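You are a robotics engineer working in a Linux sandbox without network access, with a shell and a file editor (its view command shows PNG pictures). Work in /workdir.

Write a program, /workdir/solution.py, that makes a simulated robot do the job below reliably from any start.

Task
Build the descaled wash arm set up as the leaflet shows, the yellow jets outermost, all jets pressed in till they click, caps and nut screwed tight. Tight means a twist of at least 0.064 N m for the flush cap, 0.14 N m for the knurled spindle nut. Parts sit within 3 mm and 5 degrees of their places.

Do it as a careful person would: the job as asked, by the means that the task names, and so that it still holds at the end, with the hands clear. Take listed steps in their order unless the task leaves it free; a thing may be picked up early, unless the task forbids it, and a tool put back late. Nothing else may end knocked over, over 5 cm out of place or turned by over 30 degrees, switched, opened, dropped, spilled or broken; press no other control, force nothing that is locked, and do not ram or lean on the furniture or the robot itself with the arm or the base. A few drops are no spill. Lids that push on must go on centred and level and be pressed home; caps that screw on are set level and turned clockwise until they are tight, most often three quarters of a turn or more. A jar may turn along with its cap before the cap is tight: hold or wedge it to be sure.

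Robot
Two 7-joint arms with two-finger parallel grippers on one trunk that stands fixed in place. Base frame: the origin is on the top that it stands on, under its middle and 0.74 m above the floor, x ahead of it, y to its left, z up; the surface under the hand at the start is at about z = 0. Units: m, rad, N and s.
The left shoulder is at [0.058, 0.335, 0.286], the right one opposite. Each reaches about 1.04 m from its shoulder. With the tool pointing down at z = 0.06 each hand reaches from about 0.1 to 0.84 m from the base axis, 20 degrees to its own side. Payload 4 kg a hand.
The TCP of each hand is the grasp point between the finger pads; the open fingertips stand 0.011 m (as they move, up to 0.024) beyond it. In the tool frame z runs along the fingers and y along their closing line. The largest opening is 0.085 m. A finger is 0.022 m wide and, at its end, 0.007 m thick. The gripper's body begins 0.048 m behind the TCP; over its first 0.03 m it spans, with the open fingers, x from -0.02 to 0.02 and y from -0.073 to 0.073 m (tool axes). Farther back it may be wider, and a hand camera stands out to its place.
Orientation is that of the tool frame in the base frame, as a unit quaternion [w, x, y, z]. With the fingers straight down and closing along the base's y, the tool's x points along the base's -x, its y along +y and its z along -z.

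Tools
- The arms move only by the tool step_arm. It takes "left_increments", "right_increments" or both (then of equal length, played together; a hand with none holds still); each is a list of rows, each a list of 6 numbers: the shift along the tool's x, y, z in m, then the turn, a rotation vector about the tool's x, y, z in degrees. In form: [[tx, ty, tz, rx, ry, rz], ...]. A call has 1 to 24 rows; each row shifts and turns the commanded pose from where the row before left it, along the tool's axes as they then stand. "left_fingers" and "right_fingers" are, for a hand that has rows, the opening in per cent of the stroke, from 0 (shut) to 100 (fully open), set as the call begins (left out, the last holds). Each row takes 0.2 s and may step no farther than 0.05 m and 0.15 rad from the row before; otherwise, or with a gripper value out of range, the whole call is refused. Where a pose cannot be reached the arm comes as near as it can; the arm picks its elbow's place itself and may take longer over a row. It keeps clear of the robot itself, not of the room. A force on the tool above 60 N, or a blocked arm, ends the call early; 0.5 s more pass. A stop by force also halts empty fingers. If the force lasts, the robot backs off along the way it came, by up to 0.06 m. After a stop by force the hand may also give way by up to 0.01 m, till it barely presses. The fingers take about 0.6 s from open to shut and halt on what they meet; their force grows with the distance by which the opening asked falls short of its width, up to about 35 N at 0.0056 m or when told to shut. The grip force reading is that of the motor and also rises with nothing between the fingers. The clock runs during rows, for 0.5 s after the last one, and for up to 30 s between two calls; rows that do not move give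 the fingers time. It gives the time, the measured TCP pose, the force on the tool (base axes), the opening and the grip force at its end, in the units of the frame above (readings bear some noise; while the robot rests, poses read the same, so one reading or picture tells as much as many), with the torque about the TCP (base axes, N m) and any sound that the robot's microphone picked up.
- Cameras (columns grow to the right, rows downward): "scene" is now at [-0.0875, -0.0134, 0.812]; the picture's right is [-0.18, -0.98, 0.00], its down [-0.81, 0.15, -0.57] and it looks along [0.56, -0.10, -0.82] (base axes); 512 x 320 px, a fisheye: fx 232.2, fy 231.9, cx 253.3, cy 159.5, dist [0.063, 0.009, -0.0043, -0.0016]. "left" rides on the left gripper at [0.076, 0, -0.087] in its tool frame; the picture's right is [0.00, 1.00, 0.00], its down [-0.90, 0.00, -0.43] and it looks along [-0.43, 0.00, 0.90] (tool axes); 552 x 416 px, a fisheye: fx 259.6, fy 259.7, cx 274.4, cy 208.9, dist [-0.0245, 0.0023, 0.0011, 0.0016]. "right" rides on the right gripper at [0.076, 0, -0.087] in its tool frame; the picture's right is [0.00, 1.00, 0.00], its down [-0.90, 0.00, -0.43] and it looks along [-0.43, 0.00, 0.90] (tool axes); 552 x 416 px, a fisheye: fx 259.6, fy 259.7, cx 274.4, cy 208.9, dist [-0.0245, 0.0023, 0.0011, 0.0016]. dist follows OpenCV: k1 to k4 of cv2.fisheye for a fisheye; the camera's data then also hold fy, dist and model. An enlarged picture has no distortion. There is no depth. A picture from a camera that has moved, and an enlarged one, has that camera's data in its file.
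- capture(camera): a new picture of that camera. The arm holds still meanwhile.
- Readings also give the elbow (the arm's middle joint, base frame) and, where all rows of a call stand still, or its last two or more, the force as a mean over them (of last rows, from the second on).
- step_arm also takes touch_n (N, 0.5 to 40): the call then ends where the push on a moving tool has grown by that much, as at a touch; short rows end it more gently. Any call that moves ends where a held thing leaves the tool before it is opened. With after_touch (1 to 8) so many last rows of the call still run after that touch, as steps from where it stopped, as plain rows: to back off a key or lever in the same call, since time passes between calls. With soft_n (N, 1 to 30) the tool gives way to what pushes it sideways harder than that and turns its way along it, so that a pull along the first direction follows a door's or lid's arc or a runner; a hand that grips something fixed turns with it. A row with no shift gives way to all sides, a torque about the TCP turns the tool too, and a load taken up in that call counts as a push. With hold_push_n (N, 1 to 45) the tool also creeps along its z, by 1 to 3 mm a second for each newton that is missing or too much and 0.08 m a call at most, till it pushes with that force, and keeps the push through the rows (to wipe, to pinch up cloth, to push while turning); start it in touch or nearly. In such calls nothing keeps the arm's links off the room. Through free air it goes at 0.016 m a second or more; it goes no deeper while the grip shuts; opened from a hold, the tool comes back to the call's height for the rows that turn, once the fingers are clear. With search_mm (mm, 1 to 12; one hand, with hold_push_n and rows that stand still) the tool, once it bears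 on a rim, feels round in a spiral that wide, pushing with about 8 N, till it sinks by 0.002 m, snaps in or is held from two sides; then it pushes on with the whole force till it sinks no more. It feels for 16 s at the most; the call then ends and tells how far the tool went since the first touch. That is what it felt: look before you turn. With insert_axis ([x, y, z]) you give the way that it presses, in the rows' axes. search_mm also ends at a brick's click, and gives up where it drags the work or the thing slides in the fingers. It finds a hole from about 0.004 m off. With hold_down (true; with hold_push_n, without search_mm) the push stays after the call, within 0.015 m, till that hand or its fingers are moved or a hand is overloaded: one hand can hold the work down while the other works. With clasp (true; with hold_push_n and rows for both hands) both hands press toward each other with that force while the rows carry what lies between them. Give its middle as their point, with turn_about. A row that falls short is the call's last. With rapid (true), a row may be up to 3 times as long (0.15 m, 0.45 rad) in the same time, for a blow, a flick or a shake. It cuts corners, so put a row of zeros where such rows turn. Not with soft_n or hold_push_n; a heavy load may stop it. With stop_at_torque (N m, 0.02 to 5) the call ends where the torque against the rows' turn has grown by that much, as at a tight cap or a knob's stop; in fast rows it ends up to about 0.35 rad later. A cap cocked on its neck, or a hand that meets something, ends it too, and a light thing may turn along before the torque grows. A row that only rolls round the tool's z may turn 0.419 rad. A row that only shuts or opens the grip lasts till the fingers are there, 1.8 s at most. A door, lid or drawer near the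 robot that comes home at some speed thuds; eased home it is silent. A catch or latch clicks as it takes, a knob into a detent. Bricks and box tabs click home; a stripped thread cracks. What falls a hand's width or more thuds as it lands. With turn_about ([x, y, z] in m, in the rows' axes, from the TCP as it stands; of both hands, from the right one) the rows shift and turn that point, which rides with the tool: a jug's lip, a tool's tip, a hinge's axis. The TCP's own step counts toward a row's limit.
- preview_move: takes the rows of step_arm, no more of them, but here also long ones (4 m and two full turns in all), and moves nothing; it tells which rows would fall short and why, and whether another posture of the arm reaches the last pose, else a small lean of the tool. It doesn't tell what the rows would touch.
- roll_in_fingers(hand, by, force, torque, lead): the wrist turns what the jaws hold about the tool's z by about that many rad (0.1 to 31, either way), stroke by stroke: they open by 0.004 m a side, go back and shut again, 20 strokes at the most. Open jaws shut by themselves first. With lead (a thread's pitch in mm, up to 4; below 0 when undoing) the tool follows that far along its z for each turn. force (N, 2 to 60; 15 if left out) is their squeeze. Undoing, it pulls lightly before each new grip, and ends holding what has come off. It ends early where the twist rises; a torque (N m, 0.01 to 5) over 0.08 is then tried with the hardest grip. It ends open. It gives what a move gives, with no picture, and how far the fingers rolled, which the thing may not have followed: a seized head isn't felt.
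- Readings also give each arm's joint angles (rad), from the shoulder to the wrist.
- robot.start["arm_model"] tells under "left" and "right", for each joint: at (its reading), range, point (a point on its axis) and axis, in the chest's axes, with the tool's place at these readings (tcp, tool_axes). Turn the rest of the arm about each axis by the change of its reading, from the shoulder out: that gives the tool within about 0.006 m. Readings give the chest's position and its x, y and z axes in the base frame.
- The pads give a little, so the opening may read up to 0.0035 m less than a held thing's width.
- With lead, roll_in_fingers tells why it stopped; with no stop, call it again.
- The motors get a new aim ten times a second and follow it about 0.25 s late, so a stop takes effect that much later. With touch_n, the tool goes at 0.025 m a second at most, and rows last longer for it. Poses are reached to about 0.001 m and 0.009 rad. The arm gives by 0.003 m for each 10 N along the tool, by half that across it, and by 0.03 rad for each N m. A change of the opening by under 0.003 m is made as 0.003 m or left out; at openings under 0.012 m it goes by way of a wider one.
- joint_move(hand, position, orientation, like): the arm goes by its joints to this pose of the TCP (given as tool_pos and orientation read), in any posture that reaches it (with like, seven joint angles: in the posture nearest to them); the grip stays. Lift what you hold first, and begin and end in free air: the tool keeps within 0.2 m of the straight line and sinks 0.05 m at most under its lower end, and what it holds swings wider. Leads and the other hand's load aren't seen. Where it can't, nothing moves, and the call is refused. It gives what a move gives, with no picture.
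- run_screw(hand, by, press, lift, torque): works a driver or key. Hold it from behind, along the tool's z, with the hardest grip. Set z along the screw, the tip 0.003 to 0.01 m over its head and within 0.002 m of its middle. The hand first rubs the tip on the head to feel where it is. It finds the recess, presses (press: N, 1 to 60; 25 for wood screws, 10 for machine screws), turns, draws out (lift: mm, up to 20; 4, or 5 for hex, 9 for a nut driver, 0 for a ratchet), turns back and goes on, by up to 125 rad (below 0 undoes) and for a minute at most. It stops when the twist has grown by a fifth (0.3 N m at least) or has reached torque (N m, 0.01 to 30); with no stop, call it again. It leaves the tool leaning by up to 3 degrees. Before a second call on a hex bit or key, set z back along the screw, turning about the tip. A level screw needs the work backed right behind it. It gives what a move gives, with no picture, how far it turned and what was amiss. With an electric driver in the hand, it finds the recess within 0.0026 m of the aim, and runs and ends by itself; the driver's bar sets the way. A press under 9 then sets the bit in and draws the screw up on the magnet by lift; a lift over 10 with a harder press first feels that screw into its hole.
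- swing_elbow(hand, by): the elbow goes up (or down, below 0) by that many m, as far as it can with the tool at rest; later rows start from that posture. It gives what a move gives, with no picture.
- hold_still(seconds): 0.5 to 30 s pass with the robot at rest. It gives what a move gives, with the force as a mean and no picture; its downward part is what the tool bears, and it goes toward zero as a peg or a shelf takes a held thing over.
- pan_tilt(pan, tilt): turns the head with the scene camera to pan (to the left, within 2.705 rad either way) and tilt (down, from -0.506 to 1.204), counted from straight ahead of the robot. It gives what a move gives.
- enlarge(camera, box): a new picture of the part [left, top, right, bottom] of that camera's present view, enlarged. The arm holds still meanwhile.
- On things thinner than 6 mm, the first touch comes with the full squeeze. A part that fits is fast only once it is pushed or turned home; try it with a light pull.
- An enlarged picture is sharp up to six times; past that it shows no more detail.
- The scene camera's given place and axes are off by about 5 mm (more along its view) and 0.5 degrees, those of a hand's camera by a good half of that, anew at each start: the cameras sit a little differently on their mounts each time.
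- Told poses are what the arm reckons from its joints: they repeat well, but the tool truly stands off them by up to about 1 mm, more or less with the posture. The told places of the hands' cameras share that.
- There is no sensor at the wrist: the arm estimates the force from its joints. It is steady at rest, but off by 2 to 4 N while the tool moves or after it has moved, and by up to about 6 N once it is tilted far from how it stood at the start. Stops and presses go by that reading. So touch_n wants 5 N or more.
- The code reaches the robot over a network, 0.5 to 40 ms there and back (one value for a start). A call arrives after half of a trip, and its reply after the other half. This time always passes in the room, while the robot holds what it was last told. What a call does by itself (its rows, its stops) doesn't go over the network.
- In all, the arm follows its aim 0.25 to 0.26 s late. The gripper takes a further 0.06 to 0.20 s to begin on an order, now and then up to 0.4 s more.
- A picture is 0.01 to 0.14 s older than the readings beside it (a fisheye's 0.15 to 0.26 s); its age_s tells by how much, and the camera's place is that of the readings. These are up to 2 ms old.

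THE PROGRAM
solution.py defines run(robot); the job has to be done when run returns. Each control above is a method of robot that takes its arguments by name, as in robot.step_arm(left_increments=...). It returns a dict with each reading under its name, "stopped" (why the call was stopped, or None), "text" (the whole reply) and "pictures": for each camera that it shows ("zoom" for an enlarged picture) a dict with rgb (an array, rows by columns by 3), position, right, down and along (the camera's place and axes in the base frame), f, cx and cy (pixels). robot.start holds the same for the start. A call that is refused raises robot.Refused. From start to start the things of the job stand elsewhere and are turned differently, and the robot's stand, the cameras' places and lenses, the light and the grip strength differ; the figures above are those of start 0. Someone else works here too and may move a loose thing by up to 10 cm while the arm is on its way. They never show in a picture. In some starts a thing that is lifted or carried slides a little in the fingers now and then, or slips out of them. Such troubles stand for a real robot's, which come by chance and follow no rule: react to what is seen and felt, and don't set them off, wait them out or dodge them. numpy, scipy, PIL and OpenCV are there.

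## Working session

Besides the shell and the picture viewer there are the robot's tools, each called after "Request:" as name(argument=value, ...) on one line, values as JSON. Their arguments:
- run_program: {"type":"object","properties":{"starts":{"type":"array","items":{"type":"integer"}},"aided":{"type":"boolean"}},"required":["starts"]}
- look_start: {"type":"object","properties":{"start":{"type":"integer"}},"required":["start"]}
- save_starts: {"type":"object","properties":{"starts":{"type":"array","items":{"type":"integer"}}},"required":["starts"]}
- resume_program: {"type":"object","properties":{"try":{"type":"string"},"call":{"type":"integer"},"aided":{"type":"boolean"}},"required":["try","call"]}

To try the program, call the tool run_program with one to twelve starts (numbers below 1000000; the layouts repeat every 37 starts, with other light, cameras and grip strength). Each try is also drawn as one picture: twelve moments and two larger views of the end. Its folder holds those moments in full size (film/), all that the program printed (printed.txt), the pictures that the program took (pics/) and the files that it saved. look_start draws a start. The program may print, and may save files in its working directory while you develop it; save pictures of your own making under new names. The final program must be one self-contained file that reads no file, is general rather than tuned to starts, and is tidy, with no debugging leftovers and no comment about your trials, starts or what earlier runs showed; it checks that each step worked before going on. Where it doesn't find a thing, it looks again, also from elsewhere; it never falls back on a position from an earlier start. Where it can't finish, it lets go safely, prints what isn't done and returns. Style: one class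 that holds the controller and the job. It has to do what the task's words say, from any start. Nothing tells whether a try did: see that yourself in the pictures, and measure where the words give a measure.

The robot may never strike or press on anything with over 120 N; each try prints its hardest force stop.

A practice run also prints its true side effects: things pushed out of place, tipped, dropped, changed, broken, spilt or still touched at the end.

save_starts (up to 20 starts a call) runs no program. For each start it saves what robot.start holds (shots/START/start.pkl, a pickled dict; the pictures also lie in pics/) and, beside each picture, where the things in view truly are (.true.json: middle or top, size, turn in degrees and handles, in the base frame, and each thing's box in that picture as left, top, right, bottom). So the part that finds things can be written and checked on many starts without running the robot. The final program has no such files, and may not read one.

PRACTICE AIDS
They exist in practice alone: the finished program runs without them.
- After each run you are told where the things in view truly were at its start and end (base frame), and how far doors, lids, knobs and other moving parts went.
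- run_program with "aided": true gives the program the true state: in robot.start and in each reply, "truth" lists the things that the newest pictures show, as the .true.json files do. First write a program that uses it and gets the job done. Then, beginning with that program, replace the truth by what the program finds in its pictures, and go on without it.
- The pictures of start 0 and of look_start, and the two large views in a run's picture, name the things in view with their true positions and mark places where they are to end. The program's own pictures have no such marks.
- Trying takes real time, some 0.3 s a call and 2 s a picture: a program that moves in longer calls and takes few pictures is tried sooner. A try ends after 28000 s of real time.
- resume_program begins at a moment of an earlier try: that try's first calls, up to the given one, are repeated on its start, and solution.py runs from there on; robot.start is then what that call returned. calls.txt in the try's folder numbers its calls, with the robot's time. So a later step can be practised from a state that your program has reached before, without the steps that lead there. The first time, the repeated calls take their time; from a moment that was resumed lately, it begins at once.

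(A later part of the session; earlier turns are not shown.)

View /workdir/runs/055_start135/film.png

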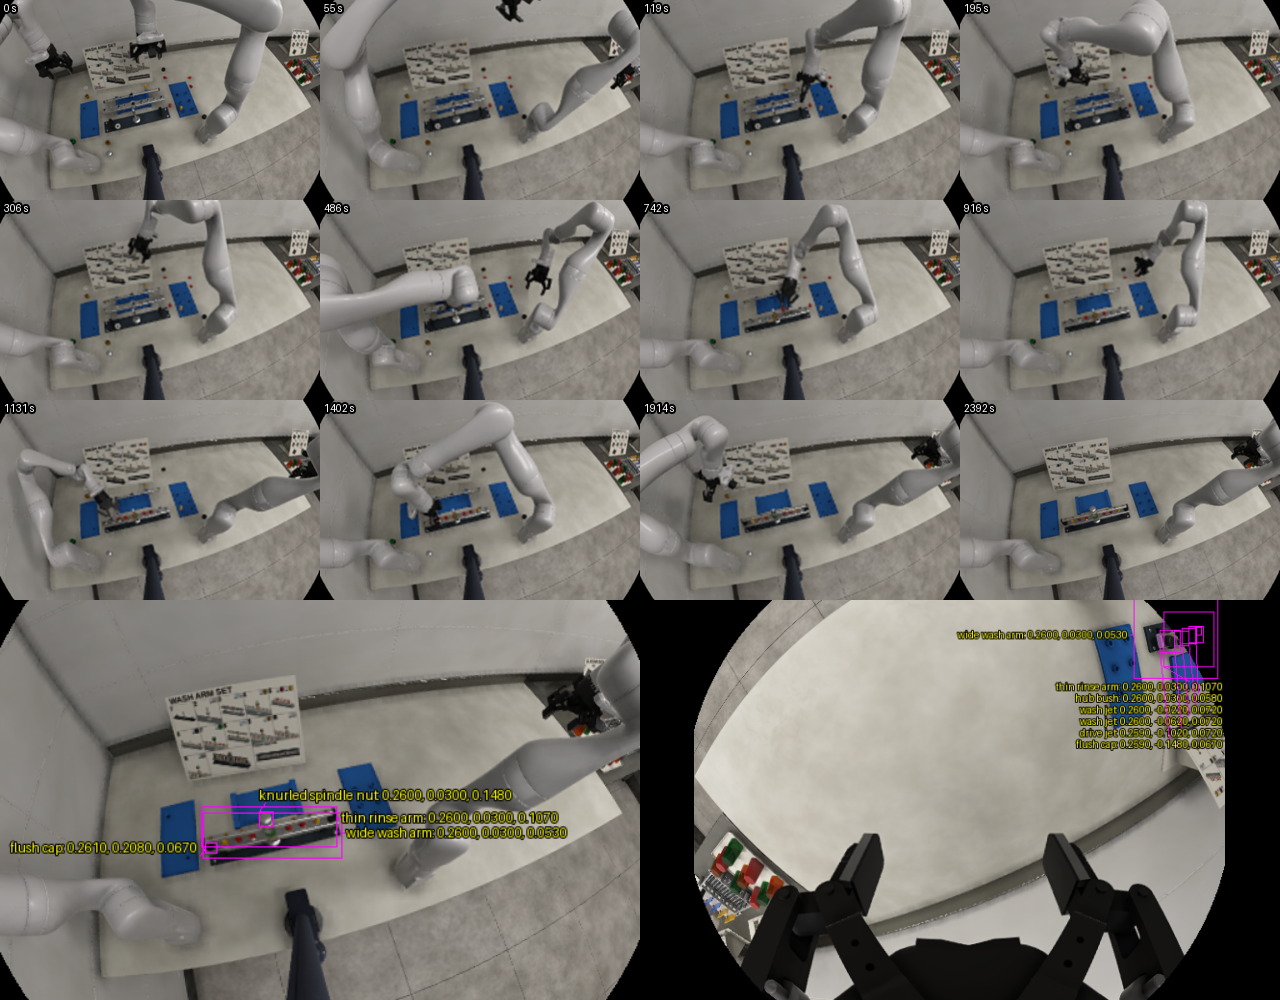

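Request:
run_program(starts=[142,143,144,145,147,148,172])

```text
start 142: the program ran to its end; ended at 2815 s after 1482 calls; force stops 0; side effects: none; picture: runs/056_start142/film.png
truly, at the start (base frame, m): wide wash arm middle [0.362, -0.112, 0.029], turned -91.0 degrees; thin rinse arm middle [0.432, -0.114, 0.026], turned -91.0 degrees; thrust washer middle [0.225, 0.082, 0.011], turned -68.0 degrees; thrust washer middle [0.082, -0.029, 0.004], turned 13.0 degrees; hub bush middle [0.155, 0.145, 0.014], turned 109.0 degrees; hub bush middle [0.28, 0.281, 0.014], turned -35.0 degrees; hub spacer middle [0.278, 0.058, 0.022], turned -60.0 degrees; drive jet middle [0.285, -0.291, 0.02], turned -15.0 degrees; wash jet middle [0.441, -0.461, 0.018], turned 50.0 degrees; wash jet middle [0.286, -0.048, 0.02], turned -34.0 degrees; wash jet middle [0.159, -0.341, 0.01], turned 80.0 degrees; wash jet middle [0.255, -0.187, 0.02], turned 166.0 degrees; drive jet middle [0.169, -0.157, 0.01], turned -92.0 degrees; flush cap middle [0.268, -0.357, 0.017], turned 177.0 degrees; flush cap middle [0.188, -0.493, 0.009], turned -176.0 degrees; knurled spindle nut middle [0.435, 0.345, 0.011], turned 135.0 degrees
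truly, at the end (base frame, m): wide wash arm middle [0.26, -0.12, 0.053], turned -90.0 degrees; thin rinse arm middle [0.26, -0.121, 0.107], turned -90.0 degrees; thrust washer middle [0.26, -0.12, 0.132], turned 2.0 degrees; thrust washer middle [0.26, -0.12, 0.034], turned 61.0 degrees; hub bush middle [0.26, -0.12, 0.115], turned 171.0 degrees; hub bush middle [0.26, -0.12, 0.058], turned -137.0 degrees; hub spacer middle [0.261, -0.12, 0.083], turned -30.0 degrees; drive jet middle [0.26, -0.252, 0.072], turned -94.0 degrees; wash jet middle [0.26, -0.212, 0.072], turned 14.0 degrees; wash jet middle [0.26, -0.172, 0.072], turned 156.0 degrees; wash jet middle [0.261, -0.028, 0.072], turned 39.0 degrees; wash jet middle [0.26, -0.068, 0.072], turned 38.0 degrees; drive jet middle [0.261, 0.012, 0.072], turned 25.0 degrees; flush cap middle [0.259, -0.298, 0.067], turned -174.0 degrees; flush cap middle [0.261, 0.058, 0.067], turned -86.0 degrees; knurled spindle nut middle [0.26, -0.12, 0.148], turned 54.0 degrees
fitting the red jet: the left hand falls short
The wash arm set is built.

start 143: the program ran to its end; ended at 2202 s after 1137 calls; force stops 0; side effects: none; picture: runs/056_start143/film.png
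truly, at the start (base frame, m): wide wash arm middle [0.37, -0.017, 0.029], turned -86.0 degrees; thin rinse arm middle [0.44, -0.012, 0.026], turned -86.0 degrees; thrust washer middle [0.341, 0.435, 0.004], turned 167.0 degrees; thrust washer middle [0.454, 0.236, 0.012], turned -21.0 degrees; hub bush middle [0.519, 0.246, 0.022], turned 177.0 degrees; hub bush middle [0.149, 0.026, 0.014], turned -16.0 degrees; hub spacer middle [0.323, 0.342, 0.02], turned -172.0 degrees; drive jet middle [0.477, -0.431, 0.01], turned 36.0 degrees; wash jet middle [0.216, -0.431, 0.01], turned -114.0 degrees; wash jet middle [0.302, -0.434, 0.01], turned 77.0 degrees; wash jet middle [0.281, -0.286, 0.018], turned -48.0 degrees; wash jet middle [0.448, -0.236, 0.01], turned 21.0 degrees; drive jet middle [0.157, -0.174, 0.01], turned -12.0 degrees; flush cap middle [0.57, -0.317, 0.009], turned -146.0 degrees; flush cap middle [0.121, -0.264, 0.009], turned -143.0 degrees; knurled spindle nut middle [0.124, 0.098, 0.011], turned 16.0 degrees
truly, at the end (base frame, m): wide wash arm middle [0.26, -0.02, 0.053], turned -90.0 degrees; thin rinse arm middle [0.26, -0.02, 0.107], turned -90.0 degrees; thrust washer middle [0.259, -0.02, 0.132], turned 54.0 degrees; thrust washer middle [0.26, -0.02, 0.034], turned -82.0 degrees; hub bush middle [0.26, -0.02, 0.115], turned 133.0 degrees; hub bush middle [0.26, -0.02, 0.058], turned -41.0 degrees; hub spacer middle [0.26, -0.02, 0.083], turned 97.0 degrees; drive jet middle [0.261, 0.112, 0.072], turned -15.0 degrees; wash jet middle [0.26, -0.112, 0.072], turned -60.0 degrees; wash jet middle [0.26, 0.072, 0.072], turned 26.0 degrees; wash jet middle [0.26, -0.072, 0.072], turned -15.0 degrees; wash jet middle [0.26, 0.032,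 0.072], turned 0.0 degrees; drive jet middle [0.26, -0.152, 0.072], turned -179.0 degrees; flush cap middle [0.259, -0.198, 0.067], turned -82.0 degrees; flush cap middle [0.261, 0.158, 0.067], turned 128.0 degrees; knurled spindle nut middle [0.26, -0.02, 0.148], turned 3.0 degrees
The wash arm set is built.

start 144: the program ran to its end; ended at 2237 s after 1202 calls; force stops 0; side effects: none; picture: runs/056_start144/film.png
truly, at the start (base frame, m): wide wash arm middle [0.615, 0.367, 0.029], turned -131.0 degrees; thin rinse arm middle [0.668, 0.321, 0.026], turned -131.0 degrees; thrust washer middle [0.696, 0.697, 0.004], turned 117.0 degrees; thrust washer middle [0.479, 0.595, 0.004], turned -55.0 degrees; hub bush middle [0.733, 0.746, 0.014], turned 17.0 degrees; hub bush middle [0.712, 0.591, 0.022], turned -40.0 degrees; hub spacer middle [0.612, 0.487, 0.022], turned -65.0 degrees; drive jet middle [0.266, 0.313, 0.01], turned -48.0 degrees; wash jet middle [0.382, 0.417, 0.01], turned -54.0 degrees; wash jet middle [0.259, 0.142, 0.01], turned 176.0 degrees; wash jet middle [0.324, 0.053, 0.01], turned -166.0 degrees; wash jet middle [0.453, 0.042, 0.01], turned -50.0 degrees; drive jet middle [0.343, 0.269, 0.018], turned 93.0 degrees; flush cap middle [0.215, 0.382, 0.009], turned -21.0 degrees; flush cap middle [0.465, 0.09, 0.017], turned 54.0 degrees; knurled spindle nut middle [0.625, 0.716, 0.011], turned -72.0 degrees
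truly, at the end (base frame, m): wide wash arm middle [0.524, 0.439, 0.053], turned -135.0 degrees; thin rinse arm middle [0.524, 0.438, 0.107], turned -135.0 degrees; thrust washer middle [0.524, 0.439, 0.132], turned 33.0 degrees; thrust washer middle [0.523, 0.438, 0.034], turned -69.0 degrees; hub bush middle [0.524, 0.439, 0.058], turned -67.0 degrees; hub bush middle [0.524, 0.438, 0.115], turned -145.0 degrees; hub spacer middle [0.523, 0.438, 0.083], turned -50.0 degrees; drive jet middle [0.617, 0.532, 0.072], turned 120.0 degrees; wash jet middle [0.487, 0.402, 0.072], turned -76.0 degrees; wash jet middle [0.458, 0.374, 0.072], turned -151.0 degrees; wash jet middle [0.589, 0.504, 0.072], turned 130.0 degrees; wash jet middle [0.561, 0.475, 0.072], turned 101.0 degrees; drive jet middle [0.43, 0.346, 0.072], turned -82.0 degrees; flush cap middle [0.397, 0.313, 0.067], turned -21.0 degrees; flush cap middle [0.65, 0.564, 0.067], turned 100.0 degrees; knurled spindle nut middle [0.523, 0.438, 0.148], turned -116.0 degrees
fitting the wide arm: the bush slipped out of the fingers
The wash arm set is built.

start 145: the program ran to its end; ended at 2089 s after 1107 calls; force stops 0; side effects: none; picture: runs/056_start145/film.png
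truly, at the start (base frame, m): wide wash arm middle [0.366, 0.064, 0.029], turned -98.0 degrees; thin rinse arm middle [0.435, 0.055, 0.026], turned -98.0 degrees; thrust washer middle [0.481, 0.417, 0.009], turned 90.0 degrees; thrust washer middle [0.277, 0.286, 0.011], turned 116.0 degrees; hub bush middle [0.361, 0.492, 0.014], turned 110.0 degrees; hub bush middle [0.327, 0.412, 0.022], turned -118.0 degrees; hub spacer middle [0.221, 0.523, 0.012], turned -169.0 degrees; drive jet middle [0.155, 0.138, 0.01], turned 37.0 degrees; wash jet middle [0.206, -0.156, 0.01], turned 12.0 degrees; wash jet middle [0.354, -0.244, 0.018], turned 157.0 degrees; wash jet middle [0.18, -0.062, 0.01], turned -111.0 degrees; wash jet middle [0.249, -0.335, 0.01], turned 8.0 degrees; drive jet middle [0.19, -0.004, 0.01], turned -141.0 degrees; flush cap middle [0.11, -0.173, 0.009], turned 142.0 degrees; flush cap middle [0.347, -0.332, 0.009], turned 115.0 degrees; knurled spindle nut middle [0.57, 0.366, 0.011], turned 10.0 degrees
truly, at the end (base frame, m): wide wash arm middle [0.26, 0.08, 0.053], turned -90.0 degrees; thin rinse arm middle [0.261, 0.08, 0.107], turned -90.0 degrees; thrust washer middle [0.26, 0.08, 0.132], turned 16.0 degrees; thrust washer middle [0.26, 0.08, 0.034], turned -157.0 degrees; hub bush middle [0.26, 0.08, 0.115], turned 33.0 degrees; hub bush middle [0.26, 0.08, 0.058], turned -58.0 degrees; hub spacer middle [0.26, 0.08, 0.083], turned -94.0 degrees; drive jet middle [0.261, 0.212, 0.072], turned -15.0 degrees; wash jet middle [0.26, 0.132, 0.072], turned 30.0 degrees; wash jet middle [0.261, 0.172, 0.072], turned -38.0 degrees; wash jet middle [0.26, 0.028, 0.072], turned 14.0 degrees; wash jet middle [0.26, -0.012, 0.072], turned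 -30.0 degrees; drive jet middle [0.26, -0.052, 0.072], turned -165.0 degrees; flush cap middle [0.259, -0.098, 0.067], turned 143.0 degrees; flush cap middle [0.261, 0.258, 0.067], turned -85.0 degrees; knurled spindle nut middle [0.26, 0.08, 0.148], turned -34.0 degrees
The wash arm set is built.

start 147: the program ran to its end; ended at 2478 s after 1255 calls; force stops 0; side effects: none; picture: runs/056_start147/film.png
truly, at the start (base frame, m): wide wash arm middle [0.319, 0.079, 0.029], turned -137.0 degrees; thin rinse arm middle [0.367, 0.028, 0.026], turned -137.0 degrees; thrust washer middle [0.526, 0.485, 0.004], turned -49.0 degrees; thrust washer middle [0.291, 0.226, 0.014], turned -169.0 degrees; hub bush middle [0.628, 0.381, 0.014], turned 47.0 degrees; hub bush middle [0.67, 0.185, 0.014], turned 125.0 degrees; hub spacer middle [0.495, 0.312, 0.02], turned 99.0 degrees; drive jet middle [0.088, 0.102, 0.01], turned -129.0 degrees; wash jet middle [0.228, -0.182, 0.018], turned -179.0 degrees; wash jet middle [0.164, -0.07, 0.009], turned -113.0 degrees; wash jet middle [0.098, 0.16, 0.01], turned -98.0 degrees; wash jet middle [0.182, 0.092, 0.02], turned -126.0 degrees; drive jet middle [0.032, -0.227, 0.01], turned 58.0 degrees; flush cap middle [0.012, 0.107, 0.009], turned 58.0 degrees; flush cap middle [-0.002, 0.218, 0.009], turned -115.0 degrees; knurled spindle nut middle [0.374, 0.485, 0.011], turned 72.0 degrees
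truly, at the end (base frame, m): wide wash arm middle [0.24, 0.155, 0.053], turned -135.0 degrees; thin rinse arm middle [0.24, 0.156, 0.107], turned -136.0 degrees; thrust washer middle [0.24, 0.155, 0.132], turned -139.0 degrees; thrust washer middle [0.24, 0.155, 0.034], turned 175.0 degrees; hub bush middle [0.241, 0.156, 0.115], turned -27.0 degrees; hub bush middle [0.24, 0.155, 0.058], turned -135.0 degrees; hub spacer middle [0.241, 0.155, 0.083], turned 160.0 degrees; drive jet middle [0.334, 0.248, 0.072], turned -20.0 degrees; wash jet middle [0.306, 0.22, 0.072], turned -9.0 degrees; wash jet middle [0.175, 0.09, 0.072], turned 166.0 degrees; wash jet middle [0.203, 0.118, 0.072], turned -76.0 degrees; wash jet middle [0.277, 0.192, 0.072], turned -40.0 degrees; drive jet middle [0.147, 0.062, 0.072], turned -61.0 degrees; flush cap middle [0.114, 0.03, 0.067], turned 134.0 degrees; flush cap middle [0.367, 0.28, 0.067], turned -97.0 degrees; knurled spindle nut middle [0.24, 0.156, 0.148], turned 12.0 degrees
fitting the red jet: the red jet is not where it was
The wash arm set is built.

start 148: the program ran to its end; ended at 2422 s after 1273 calls; force stops 0; side effects: none; picture: runs/056_start148/film.png
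truly, at the start (base frame, m): wide wash arm middle [0.373, -0.03, 0.029], turned -93.0 degrees; thin rinse arm middle [0.443, -0.033, 0.026], turned -93.0 degrees; thrust washer middle [0.531, 0.34, 0.004], turned -180.0 degrees; thrust washer middle [0.171, 0.4, 0.004], turned 118.0 degrees; hub bush middle [0.406, 0.424, 0.014], turned 34.0 degrees; hub bush middle [0.238, 0.294, 0.022], turned 86.0 degrees; hub spacer middle [0.567, 0.177, 0.012], turned 72.0 degrees; drive jet middle [0.163, -0.09, 0.01], turned -24.0 degrees; wash jet middle [0.259, -0.137, 0.02], turned 116.0 degrees; wash jet middle [0.453, -0.433, 0.01], turned 115.0 degrees; wash jet middle [0.254, -0.205, 0.02], turned -86.0 degrees; wash jet middle [0.251, -0.056, 0.02], turned 156.0 degrees; drive jet middle [0.39, -0.314, 0.018], turned -131.0 degrees; flush cap middle [0.403, -0.428, 0.009], turned 18.0 degrees; flush cap middle [0.316, -0.443, 0.009], turned 100.0 degrees; knurled spindle nut middle [0.1, 0.07, 0.011], turned 51.0 degrees
truly, at the end (base frame, m): wide wash arm middle [0.26, -0.02, 0.053], turned -90.0 degrees; thin rinse arm middle [0.261, -0.02, 0.107], turned -90.0 degrees; thrust washer middle [0.26, -0.02, 0.034], turned 68.0 degrees; thrust washer middle [0.26, -0.019, 0.132], turned -168.0 degrees; hub bush middle [0.26, -0.02, 0.115], turned -70.0 degrees; hub bush middle [0.26, -0.02, 0.058], turned -4.0 degrees; hub spacer middle [0.26, -0.02, 0.083], turned -2.0 degrees; drive jet middle [0.261, 0.112, 0.072], turned -10.0 degrees; wash jet middle [0.26, 0.032, 0.072], turned 53.0 degrees; wash jet middle [0.26, 0.072, 0.072], turned -157.0 degrees; wash jet middle [0.26, -0.112, 0.072], turned -40.0 degrees; wash jet middle [0.26, -0.072, 0.072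], turned 170.0 degrees; drive jet middle [0.26, -0.152, 0.072], turned 180.0 degrees; flush cap middle [0.261, 0.158, 0.067], turned 139.0 degrees; flush cap middle [0.259, -0.198, 0.067], turned 162.0 degrees; knurled spindle nut middle [0.26, -0.02, 0.148], turned 5.0 degrees
fitting the washer: the washer is not where it was
The wash arm set is built.

start 172: the program ran to its end; ended at 2417 s after 1290 calls; force stops 0; side effects: none; picture: runs/056_start172/film.png
truly, at the start (base frame, m): wide wash arm middle [0.358, 0.03, 0.029], turned -90.0 degrees; thin rinse arm middle [0.428, 0.03, 0.026], turned -90.0 degrees; thrust washer middle [0.596, 0.353, 0.004], turned -21.0 degrees; thrust washer middle [0.245, 0.147, 0.014], turned 155.0 degrees; hub bush middle [0.157, 0.217, 0.014], turned -61.0 degrees; hub bush middle [0.509, 0.336, 0.014], turned -158.0 degrees; hub spacer middle [0.212, 0.446, 0.012], turned -154.0 degrees; drive jet middle [0.483, -0.073, 0.01], turned 16.0 degrees; wash jet middle [0.404, -0.371, 0.012], turned -70.0 degrees; wash jet middle [0.302, -0.191, 0.01], turned 165.0 degrees; wash jet middle [0.521, -0.224, 0.01], turned 61.0 degrees; wash jet middle [0.477, -0.391, 0.01], turned -96.0 degrees; drive jet middle [0.262, -0.247, 0.018], turned -116.0 degrees; flush cap middle [0.17, -0.37, 0.009], turned -45.0 degrees; flush cap middle [0.599, -0.233, 0.009], turned 153.0 degrees; knurled spindle nut middle [0.098, 0.221, 0.011], turned 33.0 degrees
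truly, at the end (base frame, m): wide wash arm middle [0.26, 0.03, 0.053], turned -90.0 degrees; thin rinse arm middle [0.26, 0.03, 0.107], turned -90.0 degrees; thrust washer middle [0.26, 0.031, 0.132], turned -126.0 degrees; thrust washer middle [0.26, 0.03, 0.034], turned -174.0 degrees; hub bush middle [0.26, 0.03, 0.058], turned -55.0 degrees; hub bush middle [0.26, 0.03, 0.115], turned 128.0 degrees; hub spacer middle [0.261, 0.03, 0.083], turned -80.0 degrees; drive jet middle [0.261, 0.162, 0.072], turned -40.0 degrees; wash jet middle [0.26, -0.022, 0.072], turned -86.0 degrees; wash jet middle [0.26, -0.062, 0.072], turned -40.0 degrees; wash jet middle [0.26, 0.122, 0.072], turned 6.0 degrees; wash jet middle [0.26, 0.082, 0.072], turned 174.0 degrees; drive jet middle [0.259, -0.102, 0.072], turned -31.0 degrees; flush cap middle [0.261, 0.208, 0.067], turned 137.0 degrees; flush cap middle [0.259, -0.148, 0.067], turned -115.0 degrees; knurled spindle nut middle [0.26, 0.03, 0.148], turned -66.0 degrees
fitting the red jet: the red jet is not where it was
The wash arm set is built.
```

```bash
cd /workdir; cmp solution.py dev/final_054.py && echo same; python3 -m py_compile solution.py && echo compiles; grep -c '^class ' solution.py; grep -n -E 'pickle|open\(|truth|TODO|print\(' solution.py; grep -H . runs/055_start*/printed.txt runs/056_start*/printed.txt | sed 's#runs/##; s#/printed.txt##'
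```

```text
same
compiles
2
1955:                print(f'{task}: {trouble}')
1985:            print('The wash arm set is built.')
1988:            print(f'Not done: {trouble}.' + f' Still to be fitted: {left}.' * bool(left))
055_start135:The wash arm set is built.
055_start136:fitting the washer: the washer is not where it was
055_start136:The wash arm set is built.
055_start137:fitting the washer: the washer is not where it was
055_start137:The wash arm set is built.
055_start138:fitting the cap: the cap is not where it was
055_start138:The wash arm set is built.
055_start140:fitting the bush: the bush slipped out of the fingers
055_start140:fitting the washer: the washer slipped out of the fingers
055_start140:The wash arm set is built.
055_start141:fitting the wide arm: the fingers met something beside the yellow jet
055_start141:fitting the red jet: the red jet is not where it was
055_start141:The wash arm set is built.
056_start142:fitting the red jet: the left hand falls short
056_start142:The wash arm set is built.
056_start143:The wash arm set is built.
056_start144:fitting the wide arm: the bush slipped out of the fingers
056_start144:The wash arm set is built.
056_start145:The wash arm set is built.
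056_start147:fitting the red jet: the red jet is not where it was
056_start147:The wash arm set is built.
056_start148:fitting the washer: the washer is not where it was
056_start148:The wash arm set is built.
056_start172:fitting the red jet: the red jet is not where it was
056_start172:The wash arm set is built.
```

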